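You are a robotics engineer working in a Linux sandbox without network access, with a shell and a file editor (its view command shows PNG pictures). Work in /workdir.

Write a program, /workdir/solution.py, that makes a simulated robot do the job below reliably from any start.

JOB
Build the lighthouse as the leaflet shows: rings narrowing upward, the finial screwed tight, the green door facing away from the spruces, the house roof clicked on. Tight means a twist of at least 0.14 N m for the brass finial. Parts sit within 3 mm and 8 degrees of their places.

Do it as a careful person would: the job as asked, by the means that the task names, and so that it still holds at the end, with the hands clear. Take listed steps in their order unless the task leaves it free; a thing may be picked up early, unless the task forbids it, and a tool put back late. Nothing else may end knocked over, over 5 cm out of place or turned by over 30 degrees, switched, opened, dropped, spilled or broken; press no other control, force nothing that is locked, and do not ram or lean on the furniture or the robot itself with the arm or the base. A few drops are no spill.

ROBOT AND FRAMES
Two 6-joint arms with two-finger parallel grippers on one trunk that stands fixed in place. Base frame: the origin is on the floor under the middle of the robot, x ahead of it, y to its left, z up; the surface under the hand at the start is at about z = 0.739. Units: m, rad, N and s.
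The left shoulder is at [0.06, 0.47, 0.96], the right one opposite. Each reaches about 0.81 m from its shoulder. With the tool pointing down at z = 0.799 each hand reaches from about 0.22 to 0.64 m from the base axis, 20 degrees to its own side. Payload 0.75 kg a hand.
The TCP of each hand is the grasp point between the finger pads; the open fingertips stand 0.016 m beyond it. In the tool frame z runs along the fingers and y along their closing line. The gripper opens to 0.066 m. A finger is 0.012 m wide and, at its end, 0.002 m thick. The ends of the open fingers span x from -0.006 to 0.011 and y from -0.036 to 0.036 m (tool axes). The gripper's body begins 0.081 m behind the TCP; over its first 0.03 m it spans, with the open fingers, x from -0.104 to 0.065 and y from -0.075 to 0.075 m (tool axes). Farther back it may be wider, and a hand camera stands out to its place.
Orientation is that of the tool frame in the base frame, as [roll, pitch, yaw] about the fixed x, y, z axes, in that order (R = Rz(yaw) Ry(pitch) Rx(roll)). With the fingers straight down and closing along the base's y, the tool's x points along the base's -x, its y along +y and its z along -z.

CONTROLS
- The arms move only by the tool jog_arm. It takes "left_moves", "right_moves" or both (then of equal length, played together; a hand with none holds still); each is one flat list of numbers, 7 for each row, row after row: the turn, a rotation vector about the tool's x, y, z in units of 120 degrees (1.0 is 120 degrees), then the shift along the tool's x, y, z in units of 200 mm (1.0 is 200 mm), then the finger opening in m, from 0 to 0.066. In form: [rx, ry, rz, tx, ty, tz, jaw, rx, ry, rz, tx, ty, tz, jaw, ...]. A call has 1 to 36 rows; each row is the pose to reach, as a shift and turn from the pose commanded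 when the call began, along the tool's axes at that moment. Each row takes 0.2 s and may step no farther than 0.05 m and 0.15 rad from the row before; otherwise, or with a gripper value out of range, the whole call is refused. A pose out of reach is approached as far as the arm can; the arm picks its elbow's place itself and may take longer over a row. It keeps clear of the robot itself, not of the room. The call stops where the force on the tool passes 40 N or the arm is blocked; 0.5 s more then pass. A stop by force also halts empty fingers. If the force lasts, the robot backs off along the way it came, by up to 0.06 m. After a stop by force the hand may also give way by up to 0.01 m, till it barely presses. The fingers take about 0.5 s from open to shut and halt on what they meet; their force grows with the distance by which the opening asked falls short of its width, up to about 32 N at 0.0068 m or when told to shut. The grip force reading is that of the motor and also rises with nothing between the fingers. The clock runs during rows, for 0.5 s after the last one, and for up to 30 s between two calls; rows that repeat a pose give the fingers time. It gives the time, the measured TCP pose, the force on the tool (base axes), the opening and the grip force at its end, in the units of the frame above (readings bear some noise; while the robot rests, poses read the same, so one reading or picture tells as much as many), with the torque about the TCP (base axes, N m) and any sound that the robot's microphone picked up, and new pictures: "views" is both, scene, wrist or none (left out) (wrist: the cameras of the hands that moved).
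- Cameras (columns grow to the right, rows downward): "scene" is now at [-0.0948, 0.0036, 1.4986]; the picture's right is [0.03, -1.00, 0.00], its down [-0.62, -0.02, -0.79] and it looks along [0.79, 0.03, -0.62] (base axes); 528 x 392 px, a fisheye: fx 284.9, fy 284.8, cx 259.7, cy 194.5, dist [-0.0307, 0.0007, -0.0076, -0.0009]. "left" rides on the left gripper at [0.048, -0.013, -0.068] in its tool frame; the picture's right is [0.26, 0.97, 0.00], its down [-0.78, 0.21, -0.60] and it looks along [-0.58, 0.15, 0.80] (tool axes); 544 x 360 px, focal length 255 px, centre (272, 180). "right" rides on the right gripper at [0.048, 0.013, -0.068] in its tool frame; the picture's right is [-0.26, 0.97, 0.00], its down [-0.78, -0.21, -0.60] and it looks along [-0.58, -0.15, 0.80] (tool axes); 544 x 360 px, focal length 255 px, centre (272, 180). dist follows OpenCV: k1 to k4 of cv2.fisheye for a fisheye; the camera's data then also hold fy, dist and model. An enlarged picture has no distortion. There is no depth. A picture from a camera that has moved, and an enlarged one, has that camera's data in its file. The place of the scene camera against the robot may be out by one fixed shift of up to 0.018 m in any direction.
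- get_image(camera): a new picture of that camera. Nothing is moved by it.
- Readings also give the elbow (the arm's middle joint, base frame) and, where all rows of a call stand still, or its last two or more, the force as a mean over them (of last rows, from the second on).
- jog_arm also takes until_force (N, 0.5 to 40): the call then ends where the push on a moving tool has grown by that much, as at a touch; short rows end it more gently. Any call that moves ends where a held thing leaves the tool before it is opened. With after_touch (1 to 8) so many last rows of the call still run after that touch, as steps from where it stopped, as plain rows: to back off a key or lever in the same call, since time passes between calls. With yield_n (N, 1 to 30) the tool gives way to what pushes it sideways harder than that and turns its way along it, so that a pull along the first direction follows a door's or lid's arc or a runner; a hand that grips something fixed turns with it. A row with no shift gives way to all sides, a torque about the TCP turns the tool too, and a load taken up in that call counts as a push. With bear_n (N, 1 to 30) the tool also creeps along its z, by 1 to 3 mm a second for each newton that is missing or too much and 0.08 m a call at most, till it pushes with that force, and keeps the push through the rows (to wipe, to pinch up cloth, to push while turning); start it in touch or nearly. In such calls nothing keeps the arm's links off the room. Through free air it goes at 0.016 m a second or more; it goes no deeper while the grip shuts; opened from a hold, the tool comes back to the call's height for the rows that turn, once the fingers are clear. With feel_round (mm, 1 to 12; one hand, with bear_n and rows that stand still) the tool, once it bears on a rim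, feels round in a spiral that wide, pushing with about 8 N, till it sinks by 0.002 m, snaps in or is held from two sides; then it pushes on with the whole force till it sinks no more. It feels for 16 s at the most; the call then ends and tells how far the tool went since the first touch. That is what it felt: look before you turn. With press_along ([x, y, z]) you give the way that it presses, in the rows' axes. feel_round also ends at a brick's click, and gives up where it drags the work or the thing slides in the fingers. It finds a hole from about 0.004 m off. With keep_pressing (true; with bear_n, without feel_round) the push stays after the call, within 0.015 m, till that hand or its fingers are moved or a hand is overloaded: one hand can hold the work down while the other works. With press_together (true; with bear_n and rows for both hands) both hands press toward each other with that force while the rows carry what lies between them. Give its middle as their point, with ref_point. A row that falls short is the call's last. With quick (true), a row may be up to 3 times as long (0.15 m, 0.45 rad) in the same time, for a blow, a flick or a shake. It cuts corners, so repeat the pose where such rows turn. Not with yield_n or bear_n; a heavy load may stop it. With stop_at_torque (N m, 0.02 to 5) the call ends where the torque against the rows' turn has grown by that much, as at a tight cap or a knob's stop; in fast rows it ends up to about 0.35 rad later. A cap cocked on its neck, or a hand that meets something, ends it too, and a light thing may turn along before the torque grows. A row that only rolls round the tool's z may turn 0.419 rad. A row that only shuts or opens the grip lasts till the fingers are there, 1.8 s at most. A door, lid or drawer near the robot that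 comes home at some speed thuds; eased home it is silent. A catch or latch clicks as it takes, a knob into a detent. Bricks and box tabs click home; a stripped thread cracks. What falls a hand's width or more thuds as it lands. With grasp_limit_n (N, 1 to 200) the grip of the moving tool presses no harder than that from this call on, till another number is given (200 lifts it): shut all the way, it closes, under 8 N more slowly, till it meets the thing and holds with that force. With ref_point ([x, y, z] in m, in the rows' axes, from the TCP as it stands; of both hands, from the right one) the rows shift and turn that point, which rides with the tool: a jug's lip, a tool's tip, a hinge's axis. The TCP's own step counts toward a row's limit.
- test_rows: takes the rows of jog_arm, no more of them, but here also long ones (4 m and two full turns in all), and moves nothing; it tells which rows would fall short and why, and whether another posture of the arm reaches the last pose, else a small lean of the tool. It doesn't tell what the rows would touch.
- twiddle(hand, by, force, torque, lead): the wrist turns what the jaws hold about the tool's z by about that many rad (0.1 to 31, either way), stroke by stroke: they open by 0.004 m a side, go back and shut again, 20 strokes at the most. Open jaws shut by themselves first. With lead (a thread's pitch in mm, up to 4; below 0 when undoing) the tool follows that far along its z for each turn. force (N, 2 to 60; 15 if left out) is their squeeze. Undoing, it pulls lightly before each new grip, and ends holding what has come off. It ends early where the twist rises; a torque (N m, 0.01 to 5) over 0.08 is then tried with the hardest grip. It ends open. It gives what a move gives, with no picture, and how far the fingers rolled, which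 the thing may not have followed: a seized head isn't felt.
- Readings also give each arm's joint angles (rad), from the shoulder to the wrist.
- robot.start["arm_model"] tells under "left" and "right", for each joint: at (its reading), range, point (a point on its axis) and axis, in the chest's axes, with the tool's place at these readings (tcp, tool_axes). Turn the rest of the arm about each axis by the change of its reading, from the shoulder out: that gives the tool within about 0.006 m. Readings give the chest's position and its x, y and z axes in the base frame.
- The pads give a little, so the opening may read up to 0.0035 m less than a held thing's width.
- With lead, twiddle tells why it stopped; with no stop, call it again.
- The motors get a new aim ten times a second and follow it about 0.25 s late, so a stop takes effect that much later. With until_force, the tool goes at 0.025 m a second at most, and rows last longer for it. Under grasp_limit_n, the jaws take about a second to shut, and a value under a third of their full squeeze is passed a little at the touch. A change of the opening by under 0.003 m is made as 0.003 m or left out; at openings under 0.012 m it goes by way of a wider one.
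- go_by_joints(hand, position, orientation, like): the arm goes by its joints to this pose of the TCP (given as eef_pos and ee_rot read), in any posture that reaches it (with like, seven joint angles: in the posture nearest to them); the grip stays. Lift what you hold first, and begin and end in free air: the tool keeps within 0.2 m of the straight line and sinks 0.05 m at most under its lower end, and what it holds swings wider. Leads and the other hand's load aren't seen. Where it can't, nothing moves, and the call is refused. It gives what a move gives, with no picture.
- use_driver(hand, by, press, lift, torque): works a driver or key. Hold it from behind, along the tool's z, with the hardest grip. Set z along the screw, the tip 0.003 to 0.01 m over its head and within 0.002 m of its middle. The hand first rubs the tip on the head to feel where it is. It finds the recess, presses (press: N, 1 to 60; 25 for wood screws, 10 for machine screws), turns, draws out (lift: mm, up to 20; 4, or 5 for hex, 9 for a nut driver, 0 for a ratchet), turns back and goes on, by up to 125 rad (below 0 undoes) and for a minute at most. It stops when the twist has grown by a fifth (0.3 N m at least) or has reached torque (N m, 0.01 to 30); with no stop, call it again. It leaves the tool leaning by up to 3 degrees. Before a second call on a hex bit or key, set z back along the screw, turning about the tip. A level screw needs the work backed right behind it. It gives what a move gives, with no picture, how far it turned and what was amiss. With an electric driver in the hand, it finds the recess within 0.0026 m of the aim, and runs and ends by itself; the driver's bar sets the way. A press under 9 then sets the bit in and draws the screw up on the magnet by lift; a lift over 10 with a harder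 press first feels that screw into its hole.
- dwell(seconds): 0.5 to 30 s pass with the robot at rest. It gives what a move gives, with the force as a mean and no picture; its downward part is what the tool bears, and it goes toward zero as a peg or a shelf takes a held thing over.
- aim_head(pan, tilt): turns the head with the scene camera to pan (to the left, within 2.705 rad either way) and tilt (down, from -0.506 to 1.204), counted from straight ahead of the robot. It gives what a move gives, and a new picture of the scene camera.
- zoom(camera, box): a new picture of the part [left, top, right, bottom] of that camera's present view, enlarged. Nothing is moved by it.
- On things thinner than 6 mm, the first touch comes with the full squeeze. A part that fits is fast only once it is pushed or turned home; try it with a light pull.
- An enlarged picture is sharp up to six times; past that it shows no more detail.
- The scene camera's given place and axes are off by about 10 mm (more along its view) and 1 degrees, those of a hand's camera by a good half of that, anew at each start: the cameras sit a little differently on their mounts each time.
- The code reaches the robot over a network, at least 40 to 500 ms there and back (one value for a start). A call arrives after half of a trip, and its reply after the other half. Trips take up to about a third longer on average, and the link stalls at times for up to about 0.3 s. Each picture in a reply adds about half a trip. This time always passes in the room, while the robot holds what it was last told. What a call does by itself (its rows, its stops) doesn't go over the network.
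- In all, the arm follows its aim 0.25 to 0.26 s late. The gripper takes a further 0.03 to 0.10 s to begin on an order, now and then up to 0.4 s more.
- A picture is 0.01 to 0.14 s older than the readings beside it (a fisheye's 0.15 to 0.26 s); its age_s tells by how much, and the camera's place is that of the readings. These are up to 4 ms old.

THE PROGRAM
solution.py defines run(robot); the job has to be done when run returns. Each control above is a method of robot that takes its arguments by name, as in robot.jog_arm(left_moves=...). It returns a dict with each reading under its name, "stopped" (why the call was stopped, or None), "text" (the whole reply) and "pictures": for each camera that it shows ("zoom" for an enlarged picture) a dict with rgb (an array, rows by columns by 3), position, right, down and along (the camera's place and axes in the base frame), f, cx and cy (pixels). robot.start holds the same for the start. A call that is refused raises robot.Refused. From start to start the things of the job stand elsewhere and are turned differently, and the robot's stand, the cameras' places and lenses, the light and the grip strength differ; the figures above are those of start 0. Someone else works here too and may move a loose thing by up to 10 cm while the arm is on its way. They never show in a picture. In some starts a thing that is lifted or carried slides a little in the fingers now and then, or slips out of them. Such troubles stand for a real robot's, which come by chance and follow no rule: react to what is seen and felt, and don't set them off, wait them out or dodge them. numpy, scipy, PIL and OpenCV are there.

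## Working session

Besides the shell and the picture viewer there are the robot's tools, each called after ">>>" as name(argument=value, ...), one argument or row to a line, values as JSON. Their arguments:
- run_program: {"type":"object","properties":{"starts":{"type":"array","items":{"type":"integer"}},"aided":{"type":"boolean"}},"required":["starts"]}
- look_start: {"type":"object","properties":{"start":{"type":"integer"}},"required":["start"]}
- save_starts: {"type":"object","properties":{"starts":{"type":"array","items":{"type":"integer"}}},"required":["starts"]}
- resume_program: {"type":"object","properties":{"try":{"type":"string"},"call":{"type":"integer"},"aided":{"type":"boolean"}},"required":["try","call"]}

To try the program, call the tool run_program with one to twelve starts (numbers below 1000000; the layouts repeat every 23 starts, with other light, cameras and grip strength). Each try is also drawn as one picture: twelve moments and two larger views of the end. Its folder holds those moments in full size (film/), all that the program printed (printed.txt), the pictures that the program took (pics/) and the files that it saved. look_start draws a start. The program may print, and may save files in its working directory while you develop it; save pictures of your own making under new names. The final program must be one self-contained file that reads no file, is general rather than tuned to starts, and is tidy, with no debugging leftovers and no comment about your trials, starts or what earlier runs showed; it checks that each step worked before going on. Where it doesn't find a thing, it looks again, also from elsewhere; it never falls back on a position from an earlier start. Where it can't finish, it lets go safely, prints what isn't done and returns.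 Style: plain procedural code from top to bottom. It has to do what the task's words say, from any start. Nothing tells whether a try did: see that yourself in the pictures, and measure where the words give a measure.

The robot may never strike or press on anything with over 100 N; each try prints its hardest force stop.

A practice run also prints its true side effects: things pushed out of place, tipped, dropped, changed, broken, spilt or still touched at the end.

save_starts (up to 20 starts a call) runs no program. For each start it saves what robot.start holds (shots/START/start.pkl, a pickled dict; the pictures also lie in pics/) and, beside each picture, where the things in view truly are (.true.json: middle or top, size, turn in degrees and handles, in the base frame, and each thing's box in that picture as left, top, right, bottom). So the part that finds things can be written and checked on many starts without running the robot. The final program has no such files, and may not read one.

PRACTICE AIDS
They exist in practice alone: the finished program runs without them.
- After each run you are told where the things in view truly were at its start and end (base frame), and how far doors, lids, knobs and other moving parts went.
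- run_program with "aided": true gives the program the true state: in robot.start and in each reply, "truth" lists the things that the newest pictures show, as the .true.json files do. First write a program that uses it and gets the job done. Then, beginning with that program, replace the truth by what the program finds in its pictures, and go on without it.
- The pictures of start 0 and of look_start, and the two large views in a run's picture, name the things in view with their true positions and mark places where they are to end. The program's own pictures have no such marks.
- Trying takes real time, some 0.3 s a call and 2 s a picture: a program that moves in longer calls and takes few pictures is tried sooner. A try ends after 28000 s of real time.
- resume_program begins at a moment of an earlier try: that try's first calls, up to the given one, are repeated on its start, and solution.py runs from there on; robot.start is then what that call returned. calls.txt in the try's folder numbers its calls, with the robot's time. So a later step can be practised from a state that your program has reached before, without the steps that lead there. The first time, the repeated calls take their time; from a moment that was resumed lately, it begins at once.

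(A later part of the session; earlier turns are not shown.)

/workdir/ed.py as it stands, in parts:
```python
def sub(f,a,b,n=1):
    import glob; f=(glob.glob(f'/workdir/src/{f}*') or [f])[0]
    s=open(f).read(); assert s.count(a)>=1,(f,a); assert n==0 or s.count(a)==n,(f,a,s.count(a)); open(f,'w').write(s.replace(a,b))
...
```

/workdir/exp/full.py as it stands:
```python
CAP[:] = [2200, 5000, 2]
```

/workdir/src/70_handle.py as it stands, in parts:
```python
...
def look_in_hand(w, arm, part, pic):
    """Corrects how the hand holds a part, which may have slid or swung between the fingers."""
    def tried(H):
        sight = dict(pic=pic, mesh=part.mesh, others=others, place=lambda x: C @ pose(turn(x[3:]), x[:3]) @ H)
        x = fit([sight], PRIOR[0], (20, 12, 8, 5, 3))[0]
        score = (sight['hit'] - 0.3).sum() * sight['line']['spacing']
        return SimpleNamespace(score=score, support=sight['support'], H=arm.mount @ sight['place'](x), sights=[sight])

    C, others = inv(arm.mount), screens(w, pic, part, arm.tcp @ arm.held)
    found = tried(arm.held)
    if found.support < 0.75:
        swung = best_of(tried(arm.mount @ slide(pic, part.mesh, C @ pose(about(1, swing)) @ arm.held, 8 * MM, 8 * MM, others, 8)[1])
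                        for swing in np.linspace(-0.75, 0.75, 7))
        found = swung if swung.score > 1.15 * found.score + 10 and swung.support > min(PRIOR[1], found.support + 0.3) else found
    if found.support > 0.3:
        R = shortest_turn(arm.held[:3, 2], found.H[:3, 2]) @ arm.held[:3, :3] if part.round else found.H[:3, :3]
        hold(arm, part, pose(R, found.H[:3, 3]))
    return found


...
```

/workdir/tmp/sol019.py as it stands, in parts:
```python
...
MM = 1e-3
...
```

```bash
cd /workdir && cat exp/head.py exp/fin3.py exp/nofin.py ed.py tt.sh
```

```text
import pickle, time, os, sys, traceback, builtins
cv2.setNumThreads(1)
np.set_printoptions(linewidth=200, suppress=True, precision=1)
CAP = [1500, 4200, 2]; LOG = []; TR = open('trace.txt', 'a', buffering=1) if os.getcwd() != '/workdir' else None; T0 = time.time(); SHORT = []
def tr(*a): builtins.print(len(LOG) - 1, *a, file=TR)
def print(*a): tr('PRINT', *a); SHORT.append(f'{len(LOG) - 1} ' + ' '.join(map(str, a))[:70])
def extra(r):
    return ' | '.join(l for l in r['text'].split('\n') if not l.startswith(('time_s', 'left_', 'right_', 'left joints', 'right joints', 'chest', 'head pan', 'taken', 'stops so')) and 'times; it has' not in l)
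class Logged:
    def __init__(s, robot):
        s.r = robot; s.start = robot.start; s.Refused = robot.Refused; LOG.append(('start', {}, s.slim(robot.start), 0))
    def slim(s, r):
        r = dict(r); r['pictures'] = {c: {k: v for k, v in p.items() if k != 'rgb'} for c, p in r.get('pictures', {}).items()}; return r
    def __getattr__(s, name):
        def f(**kw):
            t = time.time()
            if len(LOG) > CAP[0] or t - T0 > CAP[1] or sum('NOT DONE' in x for x in SHORT) >= CAP[2]: raise SystemError('cap')
            try: r = getattr(s.r, name)(**kw)
            except s.Refused as e: LOG.append((name, kw, dict(text='REFUSED ' + str(e), pictures={}), 0)); tr('REFUSED', name, e); raise
            LOG.append((name, kw, s.slim(r), time.time() - t))
            if extra(r): tr('   ~', name, extra(r)[:300])
            return r
        return f
def light(pic): return {k: (np.uint8(np.clip(v, 0, 255)) if k == 'rgb' else v) for k, v in pic.items() if isinstance(k, str) and k != 'tone'}
def save(w, name):
    seen = [p.seen for p in w.parts]
    for p in w.parts: p.seen = [1] * len(p.seen); p.found = None
    big = [{k: vars(p).pop(k) for k in ('mesh', 'blurred', 'shell', 'grasps', 'widths', 'costs')} for p in w.parts]
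    pickle.dump({k: v for k, v in vars(w).items() if k not in ('robot', 'reply', 'furniture', 'lens')}, open(name, 'wb'))
    for p, s, b in zip(w.parts, seen, big): p.seen = s; vars(p).update(b)
    if not os.path.exists('scene.pkl') and any(seen): pickle.dump((w.lens, light(next(s for s in seen[::-1] if s)[0])), open('scene.pkl', 'wb'))
def restore(robot, folder, call):
    w = SimpleNamespace(**pickle.load(open(f'{folder}/w{call}.pkl', 'rb')), robot=robot); w.furniture = furniture(w)
    w.lens, scene = pickle.load(open(f'{folder}/scene.pkl', 'rb')); scene['rgb'] = np.float32(scene['rgb']); fresh = new_kit(w.size)
    for p in w.parts:
        q = next(q for q in fresh if q.name == p.name and norm(q.seat[:2] - p.seat[:2]) < .005)
        vars(p).update({k: v for k, v in vars(q).items() if k not in ('T', 'seen', 'base', 'done')}); p.seen = [scene] * len(p.seen[:1])
    if robot: note(w, robot.start if 'left_eef_pos' in robot.start else robot.dwell(seconds=0.5))
    return w
def auto(robot):
    import glob; now = robot.dwell(seconds=0.5)
    for d in sorted(glob.glob('/workdir/runs/0[1-9]*') + glob.glob('/workdir/runs/[1-9]*'))[::-1]:
        if os.path.exists(d + '/scene.pkl') and os.path.exists(d + '/log.pkl'):
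            L = pickle.load(open(d + '/log.pkl', 'rb'))
            for k in sorted(int(f.split('/w')[-1][:-4]) for f in glob.glob(d + '/w[0-9]*.pkl')):
                r = next(l[2] for l in L[k::-1] + [(0, 0, now)] if 'time_s' in l[2])
                if -1 < now['time_s'] - r['time_s'] < 40 and r is not now and all(norm(np.subtract(r[h + '_eef_pos'], now[h + '_eef_pos'])) < .002 for h in HANDS): tr('restored', d, k); return restore(robot, d, k)
IMS = []
def shot(sights, text):
    for pic in {id(s['pic']): s['pic'] for s in sights}.values():
        S = [s for s in sights if s['pic'] is pic]; uv = np.concatenate([s['line']['uv'] for s in S]); size = 240
        if len(uv): c = (uv.min(0) + uv.max(0)) / 2; half = (uv.max(0) - uv.min(0)).max() / 2 + 20
        else: c = np.array(pic['rgb'].shape[1::-1]) / 2; half = c[0]
        k = size / 2 / half; A = np.array([[k, 0, size / 2 - k * c[0]], [0, k, size / 2 - k * c[1]]])
        im = cv2.warpAffine(pic['rgb'], A, (size, size), flags=cv2.INTER_LINEAR).clip(0, 255).astype(np.uint8)
        for s in S:
            for p, hh in zip(s['line']['uv'], s['hit']):
                q = A @ [*p, 1]; cv2.circle(im, (int(q[0] * 16), int(q[1] * 16)), 9, (0, 255, 255) if hh > 0.5 else (255, 0, 255), -1, cv2.LINE_AA, 4)
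        cv2.putText(im, f'{len(LOG) - 1} {text}', (3, 14), 0, 0.42, (255, 255, 0), 1, cv2.LINE_AA); IMS.append((len(LOG) - 1, text, cv2.imencode('.jpg', im)[1]))
def diff(T, U, at=0 * Z): return f'{(apply(T, at) - apply(U, at)) / MM} {turn_vector(T @ inv(U)) / DEG}'
def wrap(name, before=None, after=None):
    f = globals()[name]
    def g(*a, **k):
        b = before(*a, **k) if before else None; r = f(*a, **k)
        if after: after(r, b, *a, **k)
        return r
    globals()[name] = g
def _mount(w, part): tr('=====', part.name, f'{time.time() - T0:.0f}s'); save(w, f'w{len(LOG) - 1}.pkl'); return len(LOG)
wrap('mount', _mount, lambda r, b, w, part: None if part.done else print('NOT DONE', part.name))
def _plan(r, b, w, part):
    d = ''
    for choice, a, b in r[1]:
        h, k, A = leg_of(part, a, choice); B = leg_of(part, b, choice)[2]; d += f' g{k // 528}.{k % 6}{h[0]}{np.arccos(np.clip(-A[2, 2], -1, 1)) / DEG * np.sign(A[2, 0]):.0f}>{np.arccos(np.clip(-B[2, 2], -1, 1)) / DEG * np.sign(B[2, 0]):.0f}' + ('R' if b.seat is None else f'G{(b.T - goal_of(w, part))[2, 3] / MM:.0f}' if b.seat is part else 'H')
    tr('plan', part.name, f'{r[0]:.1f}', d)
wrap('plan', None, _plan)
def _refine(r, b, w, part, pics, T):
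    if 'hand' in pics[-1]: tr('inspect', diff(r.T, T, part.middle), f'{r.support:.2f} tilt {np.arccos(min(r.T[2, 2], 1)) / DEG:.0f}'); shot(r.sights[-1:], f'insp {r.support:.2f}')
wrap('refine', None, _refine)
wrap('find_parts', lambda w, *a: [p for p in w.parts if p.T is None], lambda r, b, w, *a: [(tr('found', p.name, None if p.T is None else f'{p.T[:3, 3] / MM} tilt {np.arccos(min(p.T[2, 2], 1)) / DEG:.0f} {p.found.support:.2f}'), p.T is None or shot(p.found.sights, 'found ' + p.name)) for p in b])
wrap('grip', None, lambda r, b, w, arm, jaw, *a: tr('grip', jaw, a, f'gap {arm.gap / MM:.1f}', 'off', (inv(links(arm.hand, arm.aim)[0]) @ arm.tcp)[:3, 3] / MM, 'F', arm.force))
wrap('look_in_hand', lambda w, arm, *a: arm.held, lambda r, b, w, arm, part, pic: (tr('inhand', diff(arm.held, b, part.middle), f'{r.support:.2f}'), shot(r.sights, f'hand {r.support:.2f}')))
wrap('look_at_seat', None, lambda r, b, w, arm, *a: (tr('seat', diff(r.change, np.eye(4), arm.tcp[:3, 3]), [(len(s['hit']), round(float(s['support']), 2)) for s in r.sights]), shot(r.sights, 'seat')))
REF = [np.eye(4)]
def _enter(w, arm, *a): REF[0] = next(x for x in a if isinstance(x, np.ndarray)); tr('enter q', np.round(arm.q, 2).tolist(), f'give {give_of(arm) / MM:.2f}')
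wrap('enter', _enter); wrap('set_down', _enter)
wrap('approach', None, lambda r, b, w, arm, T, h: tr('  appr', (arm.tcp - REF[0])[:3, 3] / MM, 'aim', (T - REF[0])[:2, 3] / MM, 'rot', turn_vector(arm.tcp @ inv(T)) / DEG, 'F', arm.force))
wrap('onward', None, lambda r, b, w, arm, s, *a: tr('  on', np.round(np.sum(s, 0)[2] / MM, 1), (arm.tcp - REF[0])[:3, 3] / MM, 'lag', round((arm.tcp - links(arm.hand, arm.aim)[0])[2, 3] / MM, 1), 'F', arm.force))
wrap('sits', None, lambda r, b, part, T, goal, *a: tr('sits', r, diff(T, goal, part.middle)))
wrap('watch_ledge', None, lambda r, b, w: r > .7 * MM and (print if r > 3 * MM else tr)(f'ledge moved {r / MM:.1f}'))
wrap('confirm', None, lambda r, b, w, arm, part: (tr('confirm', part.done, [round(float(s['support']), 2) for s in r.sights]), shot(r.sights, f'conf {part.done}'), part.done or print('unconfirmed', part.name)))
wrap('calibrate', None, lambda r, b, w, *a: tr('calibrated', w.size, w.table, *[a.flaws * 1e3 for a in w.arms.values()]))
def state(w, arm, text): tr(text, (arm.tcp - links(arm.hand, arm.aim)[0])[:3, 3] / MM, 'rot', turn_vector(arm.tcp @ inv(links(arm.hand, arm.aim)[0])) / DEG, 'F', arm.force, 'M', np.round(arm.torque, 2).tolist(), f'roll {-arm.torque @ arm.tcp[:3, 2]:.3f} gap {arm.gap / MM:.1f} grip', w.reply[arm.hand + '_grip_force'])
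wrap('swing', None, lambda r, b, w, arm, axis, angle, *a, **k: state(w, arm, f'  swing {angle / DEG:.0f}'))
wrap('let_go', lambda w, arm, *a: state(w, arm, 'let go'))
wrap('straddle', None, lambda r, b, w, arm, part, T: tr('straddle', (part.T - goal_of(w, part))[:3, 3] / MM, 'in tool', (inv(arm.tcp) @ part.T)[:3, 3] / MM))
wrap('stroke_for', None, lambda r, b, w, part: tr('stroke', r[0].hand, f'lean {np.arccos(-r[1][2, 2]) / DEG:.0f} angle {r[2] / DEG:.0f}', np.round(joints_for(r[0].hand, r[1]), 2).tolist()))
def _tow(r, b, w):
    if r:
        A, B = links(r[0].hand, r[1][[3, -1]])[0]; TOW[:] = [B @ inv(A) @ w.ledge]; tr('tow', r[0].hand, diff(B, A), f'over {overreach(w, w.ledge):.2f}>{overreach(w, TOW[0]):.2f}')
def _tow0(w):
    if TOW: tr('towed off by', diff(w.ledge, TOW.pop(), np.array([*ROD, 0]) * MM), [round(float(norm((goal_of(w, w.parts[-1])[:3, 3] - SHOULDER[h])[:2])), 3) for h in HANDS])
TOW = []; wrap('tow_for', _tow0, _tow)
wrap('is_caught', None, lambda r, b, w, arm: tr('caught', r, truth(w, 'finial')))
def truth(w, name): return [(t['centre'], t['yaw'], t['tilt']) for t in w.reply.get('truth', []) if name in t['name']]
wrap('nip_up', None, lambda r, b, w, arm, *a: tr('tight', r, arm.play * 1e3))
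wrap('tighten', lambda w, part: (tr('saved'), save(w, f'w{len(LOG) - 1}.pkl')))
CASES = []
def snap(name):
    def f(w, *a):
        part = next(x for x in a if hasattr(x, 'seat') and hasattr(x, 'mesh')); arm = next((x.hand for x in a if hasattr(x, 'flaws')), None)
        CASES.append(dict(name=name, call=len(LOG) - 1, part=[p is part for p in w.parts].index(True), hand=arm, ledge=w.ledge, mats=list(w.mats),
                          parts=[dict(T=p.T, done=p.done, fast=p.fast, missed=list(p.missed), seen=[s.get('call') for s in p.seen]) for p in w.parts],
                          held={h: x.held for h, x in w.arms.items()}))
    wrap(name, f)
for _n in ('inspect', 'look_in_hand', 'confirm', 'locate', 'take'): snap(_n)
wrap('scene_picture', None, lambda r, b, *a: r.update(call=len(LOG) - 1))
def guarded(body):
    def run(robot):
        global T0; T0 = time.time()
        try: body(Logged(robot))
        except Exception: tr(traceback.format_exc()); SHORT.append(traceback.format_exc()[-500:])
        pickle.dump(LOG, open('log.pkl', 'wb')); pickle.dump(IMS, open('ims.pkl', 'wb')); pickle.dump(CASES, open('cases.pkl', 'wb')); TR.flush()
        builtins.print(f'{len(LOG)} calls {time.time() - T0:.0f}s;', '; '.join(SHORT)[-900:])
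    return run
run = guarded(run)
def again(robot, run, call, hand):
    w = restore(robot, '/workdir/runs/' + run, call); arm = w.arms[hand]
    arm.way = np.zeros(6); arm.command = links(hand, arm.angles - lag(arm, arm.angles, arm.way))[0]; arm.aim = arm.q
    return w, arm
def body(robot):
    w, arm = again(robot, '021_start1', 998, 'left'); part = w.parts[-1]
    arm, T, angle = stroke_for(w, part); arm.jaw = arm.release = 0.036
    move(w, arm, shifted(T, 0.008 * Z))
    for k in range(4):
        U = straddle(w, arm, part, T); grip(w, arm, 0.0); arm.aim = arm.q; top = 0
        for j in range(15):
            swing(w, arm, part.T[:3, 3], 10 * DEG, 0.1 * MM, 0.015); top = max(top, arm.torque @ arm.tcp[:3, 2] / arm.tcp[2, 2])
            if top > 0.26: break
        end_stroke(w, arm, part, U)
        if top > 0.26: break
    straddle(w, arm, part, T)
CAP[:2] = 420, 700
run = guarded(body)
CAP[:] = [2000, 4200, 3]
_mount0 = mount
def mount(w, part):
    if part.name != 'finial': _mount0(w, part)
    else: save(w, f'w{len(LOG) - 1}.pkl')
def sub(f,a,b,n=1):
    import glob; f=(glob.glob(f'/workdir/src/{f}*') or [f])[0]
    s=open(f).read(); assert s.count(a)>=1,(f,a); assert n==0 or s.count(a)==n,(f,a,s.count(a)); open(f,'w').write(s.replace(a,b))
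def redef(name,new):
    """replace top-level function name by new text"""
    import glob,re
    for f in glob.glob('/workdir/src/*.py'):
        s=open(f).read(); m=re.search(r'^def %s\(.*?(?=^\S|\Z)'%name,s,re.S|re.M)
        if m: open(f,'w').write(s[:m.start()]+(new.strip('\n')+'\n\n\n' if new.strip() else '')+s[m.end():]); return
    raise KeyError(name)
#!/bin/bash
# tt.sh RUN from to [width] [exclude-regex]
awk -v a=$2 -v b=$3 '$1>=a && $1<=b' /workdir/runs/*$1/trace.txt | grep -Ev "${5:-XXXX}" | sed 's/  */ /g; s/\[ /[/g; s/\. / /g; s/\.\]/]/g' | cut -c1-${4:-120}
```

```bash
cd /workdir && python3 - <<'E'
from ed import *
sub('70','PRIOR[0]','[0.75 * MM, 0.25 * MM, 0.75 * MM, 0.0075, 0.025, 0.0075]')
sub('70','PRIOR[1]','0.8')
E
echo 'CAP[:] = [2400, 8000, 2]' > exp/full.py
for r in 021_start8 021_start11 019_start0; do a=$(grep -m1 '===== roof' runs/$r/trace.txt | cut -d' ' -f1); b=$(grep -m1 '===== chimney' runs/$r/trace.txt | cut -d' ' -f1); echo "## $r $a $b"; ./tt.sh $r $a $b 110 | head -48; done
```

```text
## 021_start8 378 417
378 sits True [0.2 0.4 1.2] [-0.2 -0.1 93.1]
378 confirm True [0.69, 0.81]
378 ===== roof 737s
378 plan roof 1.2 g0.1r-0>-0G0
380 inspect [-2.1 0.6 2.9] [0 -0 -0] 0.81 tilt 0
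380 plan roof 1.0 g0.1r-0>-0G0
386 grip 0.0 () gap 52.6 off [-0.8 -0.4 -0.3] F [-0.6 0.3 5.8]
387 on 15.0 [17.3 -215.8 -3.9] lag -2.2 F [-1.2 -0.5 -2.2]
388 on 25.0 [18.4 -215.8 21.2] lag -2.2 F [-1.3 -0.4 -2.8]
390 inhand [0.3 -0.3 2.4] [0.6 -0.4 -0 ] 0.86
390 seat [0.5 -0.1 1.1] [-0.3 0.3 0.3] [(0, 0.0), (164, 0.78)]
392 inhand [-0 0 0.1] [-0.2 -0.1 -0 ] 0.84
392 seat [0.2 -0.5 0.6] [-0 0.1 0.1] [(105, 0.85), (128, 0.77)]
392 enter q [0.72, 0.53, 1.57, 0.01, 1.05, 0.04] give 0.75
395 appr [-0.3 -0.9 0.1] aim [0 0] rot [-0.3 0.2 -0.2] F [-0.6 -0.1 1.3]
396 on -1.5 [-0.2 -0.8 0.1] lag -0.9 F [1 0.9 2.3]
397 on -1.5 [0.1 -0.4 0.1] lag 0.6 F [0 1 1.9]
398 on -1.5 [0.4 -0.5 -1.3] lag 0.7 F [1.1 1.7 1.5]
399 on -1.5 [-0 -0.5 -2.2] lag 1.3 F [0.1 -0.1 1.7]
400 on -1.5 [0.2 -0.7 -4.4] lag 0.6 F [0.5 -0.1 2 ]
401 on -3.0 [0.5 -0.2 -6.6] lag 1.4 F [1.1 0.1 1.5]
402 on -3.0 [1 0.4 -7 ] lag 4.0 F [0.3 0.1 4.7]
403 on -3.0 [1.2 0.6 -7.3] lag 6.7 F [-2.7 -2 9.4]
404 on -3.0 [1.3 0.7 -7.5] lag 9.5 F [-4.4 -4.4 15.7]
405 on -3.0 [1.7 1 -7.6] lag 12.5 F [-5.6 -4.8 18.7]
406 on -3.0 [3.2 2.3 -7.8] lag 15.3 F [-4.8 -5.4 21.1]
407 on -3.1 [4.2 3.1 -8.1] lag 18.1 F [-7 -5.8 22.1]
408 on -3.1 [5.2 4.1 -8.2] lag 21.0 F [-4.7 -4.8 23.3]
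409 ~ jog_arm heard: snap
409 on -3.1 [6.1 4.9 -9.2] lag 23.1 F [-5 -3.8 23.7]
409 let go [6.1 4.9 23.1] rot [1.4 -1.6 0.1] F [-5 -3.8 23.7] M [-0.29, 0.14, 0.05] roll 0.051 gap 52.6 grip 3
411 grip 0.066 () gap 65.6 off [-0.1 0.6 -0.4] F [-0.9 -0.2 -0.5]
417 sits True [0.1 -0.1 -0.2] [0.5 1.2 -179.7]
417 confirm True [0.78, 0.92]
417 ===== chimney 800s
417 sits False [-50.7 -239.8 -57.1] [0 -0 -103.9]
417 plan chimney 0.7 g0.0r7>7G0
## 021_start11 432 464
432 sits True [-0 0.2 0.8] [0.1 0 31.3]
432 confirm True [0.84, 0.82]
432 ===== roof 845s
432 plan roof 1.3 g0.1r-0>-0G0
434 inspect [-0.4 1.1 -0.1] [-0.4 -0.6 -0.2] 0.91 tilt 1
434 plan roof 1.3 g0.1r-1>-0G0
440 grip 0.0 () gap 56.6 off [1.2 0 0.6] F [-2.5 -1 2.1]
441 on 15.0 [192 -257.6 -3.8] lag -3.3 F [0.2 0.3 -2.9]
442 on 25.0 [191.3 -258.2 22.6] lag -2.0 F [0.3 -0.6 -2.7]
444 inhand [-0.9 -0.2 5.4] [-0.2 3.1 -0 ] 0.90
444 seat [-0.3 0.4 0.7] [-0.2 -0.1 0 ] [(0, 0.0), (135, 0.83)]
446 inhand [-0 0 0] [-0 -0.1 -0 ] 0.90
446 seat [0.5 -0.6 0.5] [0.1 0 0.2] [(116, 0.83), (117, 0.91)]
446 enter q [0.89, 0.78, 1.06, 0.03, 1.26, -0.72] give 1.07
449 appr [-0.4 -1.2 0.5] aim [0 0] rot [-0.2 0.2 0.2] F [-2.8 -4.1 0.8]
450 on -2.1 [0.4 -1.9 -0.8] lag -1.2 F [-3 -4 1.3]
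451 on -2.1 [0.5 -1.7 -1.2] lag 0.6 F [-1.6 -3.2 1.4]
452 on -2.1 [1 -0.7 -2 ] lag 1.9 F [-1.6 -1.1 3.3]
453 on -2.1 [0.5 -0.2 -2.5] lag 3.6 F [-2.4 -2.3 3.5]
454 on -2.1 [0.6 -0 -6.8] lag 1.4 F [-2.4 -0.7 1.5]
455 on -4.3 [0.7 0.7 -7.2] lag 5.3 F [-1.1 -1.3 7.4]
456 ~ jog_arm heard: snap
456 on -4.3 [0.2 0.7 -8.3] lag 8.5 F [-4.2 -5.4 12.7]
456 let go [0.2 0.7 8.5] rot [-0.1 -0.2 0.2] F [-4.2 -5.4 12.7] M [-0.35, 0.53, -0.02] roll -0.046 gap 56.6 gr
458 grip 0.066 () gap 65.9 off [-0.7 1.1 -0.1] F [0.5 0.4 0.5]
464 sits True [0.1 0.1 0.8] [-0.6 -0.3 -179.7]
464 confirm True [0.86, 0.93]
464 ===== chimney 895s
464 sits False [-48.4 -334.6 -62.1] [0 -0 -171]
464 plan chimney 0.7 g0.0r15>15G0
## 019_start0 323 357
323 sits True [0.2 0.3 1 ] [1.3 -0.4 0.6]
323 confirm True [0.79, 0.78]
323 ===== roof 619s
323 plan roof 1.3 g0.1r-0>-0G0
325 inspect [-0.8 0.3 1 ] [-0 -0 0.2] 0.90 tilt 0
325 plan roof 1.2 g0.1r-0>-0G0
331 grip 0.0 () gap 53.5 off [-1.1 0.4 0.6] F [1.1 0.7 4.4]
332 on 15.0 [69.2 -254.5 5.5] lag 0.6 F [0.6 0.4 -2.4]
333 on 25.0 [66.9 -254.7 28.4] lag -1.5 F [-1.1 0.6 -2.5]
335 inhand [0.5 -0.1 0.2] [-0.1 -0.1 -0.1] 0.87
335 seat [1.1 0.5 0.2] [-0.1 -0.2 0.3] [(0, 0.0), (175, 0.63)]
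337 inhand [-0 0 0] [0 -0 -0] 0.88
337 seat [0.6 0 -0 ] [0.2 -0.2 0.4] [(110, 0.82), (130, 0.8)]
337 enter q [0.89, 0.84, 1.01, -0.0, 1.3, -0.21] give 1.06
340 appr [-0.9 -0.8 2.3] aim [0 0] rot [-0.4 0.2 0.1] F [-0.3 -0.6 0.1]
341 on -2.1 [0.5 0.6 1.7] lag 1.3 F [0.5 1.4 1.3]
342 on -2.1 [0.9 1.2 0.7] lag 2.4 F [0.3 0.9 1.1]
343 on -2.1 [1 1 -0.3] lag 3.5 F [1.2 1.4 1.2]
344 on -2.1 [0.9 0.7 -2 ] lag 4.0 F [2.1 1.3 6.5]
345 on 0.0 [0.1 0.6 -4.8] lag 1.2 F [-0.7 -1.7 1.1]
346 on -4.2 [0.6 0.9 -6.7] lag 3.5 F [0.3 0.3 1.8]
347 on -4.3 [1 1.2 -7 ] lag 7.5 F [-1.2 -0.9 9.4]
348 on -4.3 [1.5 1.1 -7.2] lag 11.5 F [-2.2 -3.7 14.2]
349 ~ jog_arm heard: snap
349 on -4.3 [1.1 1.3 -8.4] lag 14.6 F [-3.7 -5.1 16.6]
349 let go [1.1 1.3 14.6] rot [0.6 -0.6 0.3] F [-3.7 -5.1 16.6] M [-0.29, 0.37, 0.04] roll 0.039 gap 53.5 grip
351 grip 0.066 () gap 65.7 off [0.4 -0.3 -0.1] F [3 3.8 0.7]
357 sits True [0.4 0.7 1.2] [-0.3 1.2 -179.2]
357 confirm True [0.76, 0.89]
357 ===== chimney 680s
357 plan chimney 0.4 g0.0r-0>-0G0
```

```bash
cd /workdir && cat src/50_survey.py src/55_calibrate.py
```

```text
# ---------------------------------------------------------------- the view from the head


def mosaic(tiles, f=1600, size=(2500, 900)):
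    """One picture, evenly exposed, out of enlarged pictures that share an axis."""
    rgb, cover = np.zeros(size[::-1] + (3,), np.float32), np.zeros(size[::-1], bool)
    cx, cy = size[0] / 2, size[1] / 2
    for tile in tiles:
        k = f / tile['f']
        A = np.array([[k, 0, cx - 0.5 - k * (tile['cx'] - 0.5)], [0, k, cy - 0.5 - k * (tile['cy'] - 0.5)]])
        part = cv2.warpAffine(tile['rgb'], A, size, flags=cv2.INTER_CUBIC, borderMode=cv2.BORDER_REPLICATE)
        new = cv2.warpAffine(np.full(tile['rgb'].shape[:2], 255, np.uint8), A, size) == 255
        both = new & cover
        gain = np.median((rgb[both] + 1) / (part[both] + 1.0)) if both.any() else 1.0
        rgb[new & ~cover] = part[new & ~cover] * gain
        cover |= new
    return {**tiles[0], 'rgb': rgb, 'f': f, 'cx': cx, 'cy': cy}


def project(pic, points):
    return pixels(pic, apply(inv(pic['camera']), points))


def on_level(pic, uv, z):
    """Where the rays through pixels meet the level z."""
    rays = np.insert((uv - pic['centre']) / pic['f'], 2, 1, -1) @ pic['camera'][:3, :3].T
    return pic['camera'][:3, 3] + rays * (z - pic['camera'][2, 3]) / rays[..., 2:]


def on_ray(T, camera, z):
    """T moved along its line of sight to the level z."""
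    ray = (T - camera)[:3, 3]
    return shifted(T, ray * (z - T[2, 3]) / ray[2])


def top_view(pic, z, cell=3 * MM):
    """The picture laid out on the level z, with x down its rows, and the point of each pixel."""
    points = np.stack(np.meshgrid(np.arange(0.2, 0.85, cell), np.arange(-0.65, 0.65, cell), z, indexing='ij'), -1)[:, :, 0]
    return sample(cv2.blur(pic['rgb'], (3, 3)), project(pic, points)), points


def paint_map(pic, mesh, T, canvas=None):
    """The paint that a mesh at T shows at each pixel; 255 where it shows none."""
    canvas = np.full(pic['rgb'].shape[:2], 255, np.uint8) if canvas is None else canvas
    V = apply(T, mesh['V'])
    front = np.flatnonzero(((mesh['N'] @ T[:3, :3].T) * V[mesh['F'][:, 0]]).sum(1) < 0)
    corners = np.int32(np.clip(pixels(pic, V), -1e4, 1e4) * 16)[mesh['F']]
    for face in front:
        cv2.fillConvexPoly(canvas, corners[face], int(mesh['paint'][face]), cv2.LINE_8, 4)
    return canvas


def stone_gain(pic, T):
    """The gains that give the ledge, seen at T, its usual colour."""
    return STONE_COLOUR / np.median(pic['rgb'][paint_map(pic, LEDGE, T) == STONE], axis=0)


def find_flat(shown, points, mesh, weights):
    """Rough pose of a flat thing in a top view, from the weight that each of its paints has in shown."""
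    above = dict(rgb=np.zeros((129, 129, 3)), f=100 / (3 * MM), centre=np.array([64, 64]))
    shown = np.pad(np.float32(shown), 64)
    best = (-np.inf,)
    for yaw in np.arange(0, 360, 3) * DEG:
        T = scaled(pose(about(2, yaw)), USUAL_SIZE)
        paints = paint_map(above, mesh, pose(np.array([Y, X, -Z]), 100 * Z) @ T)
        around = cv2.dilate(np.uint8(paints != 255), np.ones((7, 7)))
        pattern = np.select([paints == paint for paint in weights], list(weights.values()), -1.0 * around)
        _, score, _, (column, row) = cv2.minMaxLoc(cv2.matchTemplate(shown, np.float32(pattern), cv2.TM_CCORR))
        if score > best[0]:
            best = score, shifted(T, points[row, column])
    return best[1]


def find_ledge(pic, table):
    view, points = top_view(pic, table + DECK * MM)
    pale = np.log(view.min(2) + 8)
    pale = np.clip((pale - np.median(pale)) / 0.25 - 1, -1, 1)
    return find_flat(pale, points - Z * DECK * MM, LEDGE, {STONE: 1, SHADE: -4})


def find_mats(pic, ledge):
    """Rough poses of the green mats to the left and to the right of the ledge."""
    view, points = top_view(pic, ledge[2, 3] + MAT_THICKNESS * MM)
    green = 2 * likeness(tone(view), MAT) - 1
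    return [scaled(find_flat(green * (side * (points[..., 1] - ledge[1, 3]) > 0), points - Z * MAT_THICKNESS * MM, PAD, {MAT: 1}),
                   ledge[2, 2] / USUAL_SIZE) for side in (1, -1)]


def find_leaflet(pic, ledge):
    """The ends of the line on which the leaflet stands: the near edge of the large white patch behind the ledge."""
    red, blue, light = tone(pic['rgb'])
    white = (light > 0.1) & (np.abs(red) < 0.09) & (np.abs(blue + 0.03) < 0.09)
    white &= cv2.erode(paint_map(pic, LEDGE, inv(pic['camera']) @ ledge), np.ones((15, 15))) == 255
    _, labels, stats, _ = cv2.connectedComponentsWithStats(cv2.morphologyEx(np.uint8(white), cv2.MORPH_CLOSE, np.ones((3, 61))))
    card = labels == 1 + stats[1:, cv2.CC_STAT_AREA].argmax()
    columns = np.flatnonzero(card.any(0))
    foot = on_level(pic, np.stack([columns, len(card) - card[::-1, columns].argmax(0)], 1), ledge[2, 3])
    slope, offset = siegelslopes(foot[::4, 0], foot[::4, 1])
    y = foot[np.abs(foot[:, 0] - offset - slope * foot[:, 1]) < 0.08, 1]
    return np.array([[offset + slope * end, end, ledge[2, 3]] for end in (y.min(), y.max())])


def find_tabletop(pic, leaflet):
    """The pixels of a top view that lie over the table and not behind the leaflet."""
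    a, b = leaflet
    view, points = top_view(pic, a[2] + 0.025)
    red, blue, light = tone(view)
    alike = np.uint8(np.hypot(red - np.median(red), blue - np.median(blue)) + (light < -1.5) < 0.15)
    top = cv2.fillConvexPoly(0 * alike, cv2.convexHull(cv2.findNonZero(cv2.erode(alike, np.ones((7, 7))))), 1) > 0
    return top & ((np.cross(points - a, b - a)[..., 2] < 0.02 * norm(b - a)) | (points[..., 1] < a[1]) | (points[..., 1] > b[1]))


def zoom(w, u, v, half=43):
    """An enlarged picture of the scene camera round the direction (u, v, 1), which its fisheye bends."""
    lens = w.lens
    off_axis = max(np.hypot(u, v), 1e-9)
    angle = np.arctan(off_axis)
    bent = angle * np.polyval([*lens['dist'][::-1], 1], angle ** 2) / off_axis * lens['f']
    half = half / (1 + u * u) * lens['f'] / 285
    centre = np.clip([lens['cx'] + bent * u, lens['cy'] + bent * v], half, np.array(lens['rgb'].shape[1::-1]) - half)
    return w.robot.zoom(camera='scene', box=[int(edge) for edge in (*centre - half, *centre + half)])['pictures']['zoom']


def survey(w):
    """A detailed picture of the whole table."""
    far, near = (0, -0.25, 0.25, -0.5, 0.5), (-0.125, 0.125, -0.375, 0.375, -0.625, 0.625)
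    return mosaic([zoom(w, u, -0.125) for u in far] + [zoom(w, u, 0.1) for u in near])


def scene_picture(w, point=None, half=25):
    """What the head sees round a point, or of the whole table."""
    picture = survey(w) if point is None else zoom(w, *pixels(dict(f=1, centre=0), apply(inv(w.head), point)), half)
    return dict(prepare(picture, w.gain), camera=w.head)


def fit_flat(pic, mesh, T, growth=1e-5, others=()):
    """The support that a thing on the table finds near T, and its pose there."""
    sight = dict(pic=pic, mesh=mesh, others=others, place=lambda x: inv(pic['camera']) @ scaled(level_nudge(T, x), 1 + x[3]))
    x = fit([sight], [0.01, 0.01, 0.05, growth], (16, 10, 6, 4))[0]
    return SimpleNamespace(score=sight['support'], T=pic['camera'] @ sight['place'](x))


def best_of(fits):
    return max(fits, key=lambda found: found.score)


def fit_mat(pic, T):
    return best_of(fit_flat(pic, PAD, T @ pose(about(2, yaw)), 0.004) for yaw in (0, np.pi / 2))


def rides(w, part):
    """Whether a part is on the ledge."""
    return part.T is not None and outside(LEDGE_RIM, apply(inv(w.ledge) @ part.T, [part.middle]))[0] < 0


def place_ledge(w, T):
    """Notes that the ledge, with the parts on it, is now at T; tells how far it has moved."""
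    moved = norm(apply(T - w.ledge, LEDGE['V']), axis=1).max()
    for part in w.parts:
        if rides(w, part):
            part.T, part.seen = T @ inv(w.ledge) @ part.T, part.seen if moved < 2 * MM else []
    w.ledge = T
    w.furniture = furniture(w)
    return moved


def watch_ledge(w):
    """Brings the place of the ledge up to date; tells how far it has moved."""
    def tried(T):
        return fit_flat(pic, LEDGE, T, others=[(part.mesh, inv(w.head) @ T @ inv(w.ledge) @ part.T) for part in riders])

    riders = [part for part in w.parts if rides(w, part)]
    pic = scene_picture(w, w.ledge[:3, 3], 55)
    found = tried(w.ledge)
    if found.score < 0.55:
        pic = scene_picture(w)
        guesses = sorted((slide(pic, LEDGE, inv(w.head) @ w.ledge @ pose(about(2, yaw)), 0.15, cells=45)
                          for yaw in np.arange(0, 360, 3) * DEG), key=lambda guess: -guess[0])
        found = best_of([found, *(tried(on_ray(w.head @ T, w.head, w.ledge[2, 3])) for _, T in guesses[:8])])
    return place_ledge(w, found.T)


def find_furniture(w, picture):
    """Finds ledge, mats and leaflet as well as the scene camera alone can; returns its picture in true colours."""
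    pic = prepare(picture)
    w.head = pic['camera'] = pic['given']
    rough = find_ledge(pic, w.table)
    w.gain = stone_gain(pic, inv(w.head) @ rough)
    pic = dict(prepare(picture, w.gain), camera=w.head)
    w.ledge = fit_flat(pic, LEDGE, rough, 0.04).T
    w.mats = [fit_mat(pic, T).T for T in find_mats(pic, w.ledge)]
    w.leaflet = find_leaflet(pic, w.ledge)
    w.tabletop = find_tabletop(pic, w.leaflet)
    w.furniture = furniture(w)
    return pic


# ---------------------------------------------------------------- calibration

LENS_FLAWS = [0.012, 0.008, 0.003]  # spreads of a picture's centre (rad) and scale


def adjusted(camera, x):
    """A camera's pose, nudged by x[:6] and skewed so that it takes in the flaws x[6:9] of its lens."""
    return nudged(camera, x) @ pose(np.eye(3) + np.outer(x[6:9], Z))


def finger_screen(arm, gap):
    return fingers_mesh(gap), inv(arm.mount)


def find_mount(arm, pics):
    """Corrects the place of a hand's camera by where it sees the open fingers."""
    mesh, T = finger_screen(arm, WIDE)
    given = arm.mount
    shift = np.median([(inv(slide(dict(pic), mesh, T, 16 * MM, 32 * MM)[1]) - given)[:3, 3] for pic in pics[::4]], axis=0)
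    sights = [dict(pic=pic, mesh=mesh, count=60, place=lambda x: inv(nudged(given, x))) for pic in pics]
    arm.mount = nudged(given, fit(sights, [6 * MM] * 3 + [0.006] * 3, (12, 8, 5, 3), [*shift, 0, 0, 0])[0])


def calibrate(w, rounds):
    """Makes the cameras, the arms' flaws and the places of ledge and mats agree with all pictures.

    rounds holds, for each hand, where the ledge stood and the pictures taken by head and hand meanwhile.
    """
    spreads = dict(height=[0.012], size=[0.03], things=[0.02, 0.02, 0.05] * 4, scene=[0.015] * 6 + LENS_FLAWS,
                   **{hand: [2 * MM] * 3 + [0.01] * 3 + LENS_FLAWS + list(FLAWS) for hand in HANDS})
    sigma = np.concatenate(list(spreads.values()))
    at = dict(zip(spreads, np.split(np.arange(len(sigma)), np.cumsum([len(v) for v in spreads.values()]))))
    things = [*w.mats, *(ledge for ledge, _ in rounds)]

    def thing(k, x):
        return scaled(shifted(level_nudge(things[k], x[at['things']][3 * k:]), Z * x[0]), 1 + x[1])

    def mount(hand, x):
        return adjusted(w.arms[hand].mount, x[at[hand]])

    def camera(pic, x):
        if 'hand' not in pic:
            return adjusted(w.head, x[at['scene']])
        return true_pose(pic['hand'], pic['angles'], x[at[pic['hand']]][9:]) @ mount(pic['hand'], x)

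    sights = []
    for ledge, (_, pics) in enumerate(rounds, 2):
        for pic in pics:
            own, screens = at[pic.get('hand', 'scene')], []
            if 'hand' in pic:
                screens = [finger_screen(w.arms[pic['hand']], pic['gap'])]
                sights.append(dict(pic=pic, mesh=screens[0][0], free=own[:9], count=60,
                                   place=lambda x, pic=pic: inv(mount(pic['hand'], x))))
            for k, mesh in ((0, PAD), (1, PAD), (ledge, LEDGE), (ledge, MAST)):
                sights.append(dict(pic=pic, mesh=mesh, others=screens, free=[0, 1, *at['things'][3 * k:3 * k + 3], *own],
                                   count=250 if mesh is LEDGE else 100,
                                   place=lambda x, pic=pic, k=k: inv(camera(pic, x)) @ thing(k, x)))
    x = fit(sights, sigma, (44, 28, 16, 10, 6, 4, 3))[0]
    if any(np.median([s['support'] for s in sights if s['mesh'] is LEDGE and s['pic'].get('hand') == hand]) < 0.5 for hand in HANDS):
        raise Mishap('the cameras do not agree on the ledge')
    w.mats, w.ledge, w.head = [thing(0, x), thing(1, x)], thing(3, x), adjusted(w.head, x[at['scene']])
    w.size, w.table = w.ledge[2, 2], w.ledge[2, 3]
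    for hand, arm in w.arms.items():
        arm.flaws, arm.mount = x[at[hand]][9:], mount(hand, x)


def view_poses(w, room, arm, point, distance, margin):
    """Joint angles, with margin to spare all round, from which a hand's camera sees point past the fingers."""
    bearing = np.arctan2(*(point - SHOULDER[arm.hand])[1::-1])
    heading, lean, roll = np.array(list(itertools.product((-40, 0, 40), (0, 25, 50), (0, -45, 45, -90, 90, -150, 150)))).T * DEG
    T = tool(point, bearing + heading, lean, roll)
    T = shifted(T, -T[:, :3, :3] @ apply(arm.mount, distance * unit(Z - 0.25 * Y)))
    q = joints_for(arm.hand, T)
    q = q[(leeway(q) > 0.1) & (T[:, 2, 3] > w.table + 0.11 + margin)]
    return q[clearance(w, room, arm.hand, q, WIDE, enough=margin) >= margin]


def hand_picture(w, arm):
    picture = w.robot.get_image(camera=arm.hand)['pictures'][arm.hand]
    return dict(prepare(picture, arm.gain), hand=arm.hand, angles=arm.angles, gap=arm.gap, camera=arm.tcp @ arm.mount,
                screens=[finger_screen(arm, arm.gap)])


def look_round(w, arm):
    """Pictures of the ledge and of the arm's own mat, from postures that differ as much as they can, well away from the rod."""
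    berth = lathe([(0, 0), (100, 0), (100, ROD_TOP), (0, ROD_TOP)], BRASS, ROD)
    room = cKDTree(np.concatenate([w.furniture, apply(w.ledge, shell(berth['V'], 5 * MM))]))
    shots = []
    for T, count in ((w.ledge, 8), (w.mats[HANDS.index(arm.hand)], 4)):
        options = np.concatenate([view_poses(w, room, arm, T[:3, 3], distance, 0.045) for distance in (0.24, 0.31, 0.38)])
        chosen = [options[0]]
        while len(chosen) < count:
            chosen.append(options[norm((options[:, None] - chosen) * [3, 2, 2, 1, 1, 0.5], axis=2).min(1).argmax()])
        for q in sorted(chosen, key=lambda q: q[5], reverse=bool(shots)):
            travel(w, arm, q, room)
            shots.append(hand_picture(w, arm))
    park(w, arm)
    return shots


def get_bearings(w):
    """Surveys the table and calibrates both arms against it."""
    for arm in w.arms.values():
        park(w, arm)
    w.robot.aim_head(pan=0.0, tilt=0.9)
    note(w, w.robot.dwell(seconds=1.0))
    scene, rounds = find_furniture(w, survey(w)), []
    for arm in w.arms.values():
        shots = look_round(w, arm)
        while watch_ledge(w) > 3 * MM:
            scene = find_furniture(w, survey(w))
            shots = look_round(w, arm)
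        find_mount(arm, shots)
        gain = np.median([stone_gain(pic, inv(pic['camera']) @ w.ledge) for pic in shots[:8]], axis=0)
        arm.gain = arm.gain * gain / gain[1]
        rounds.append((w.ledge, [scene, *(dict(pic, rgb=pic['rgb'] * np.float32(gain / gain[1])) for pic in shots)]))
    calibrate(w, rounds)
    scene = scene_picture(w)
    w.leaflet = find_leaflet(scene, w.ledge)
    w.tabletop = find_tabletop(scene, w.leaflet)
    w.furniture = furniture(w)
    w.parts = new_kit(w.size)
    find_parts(w, scene)
    w.parts[:6] = hardest_first(w, w.parts[:6])
```

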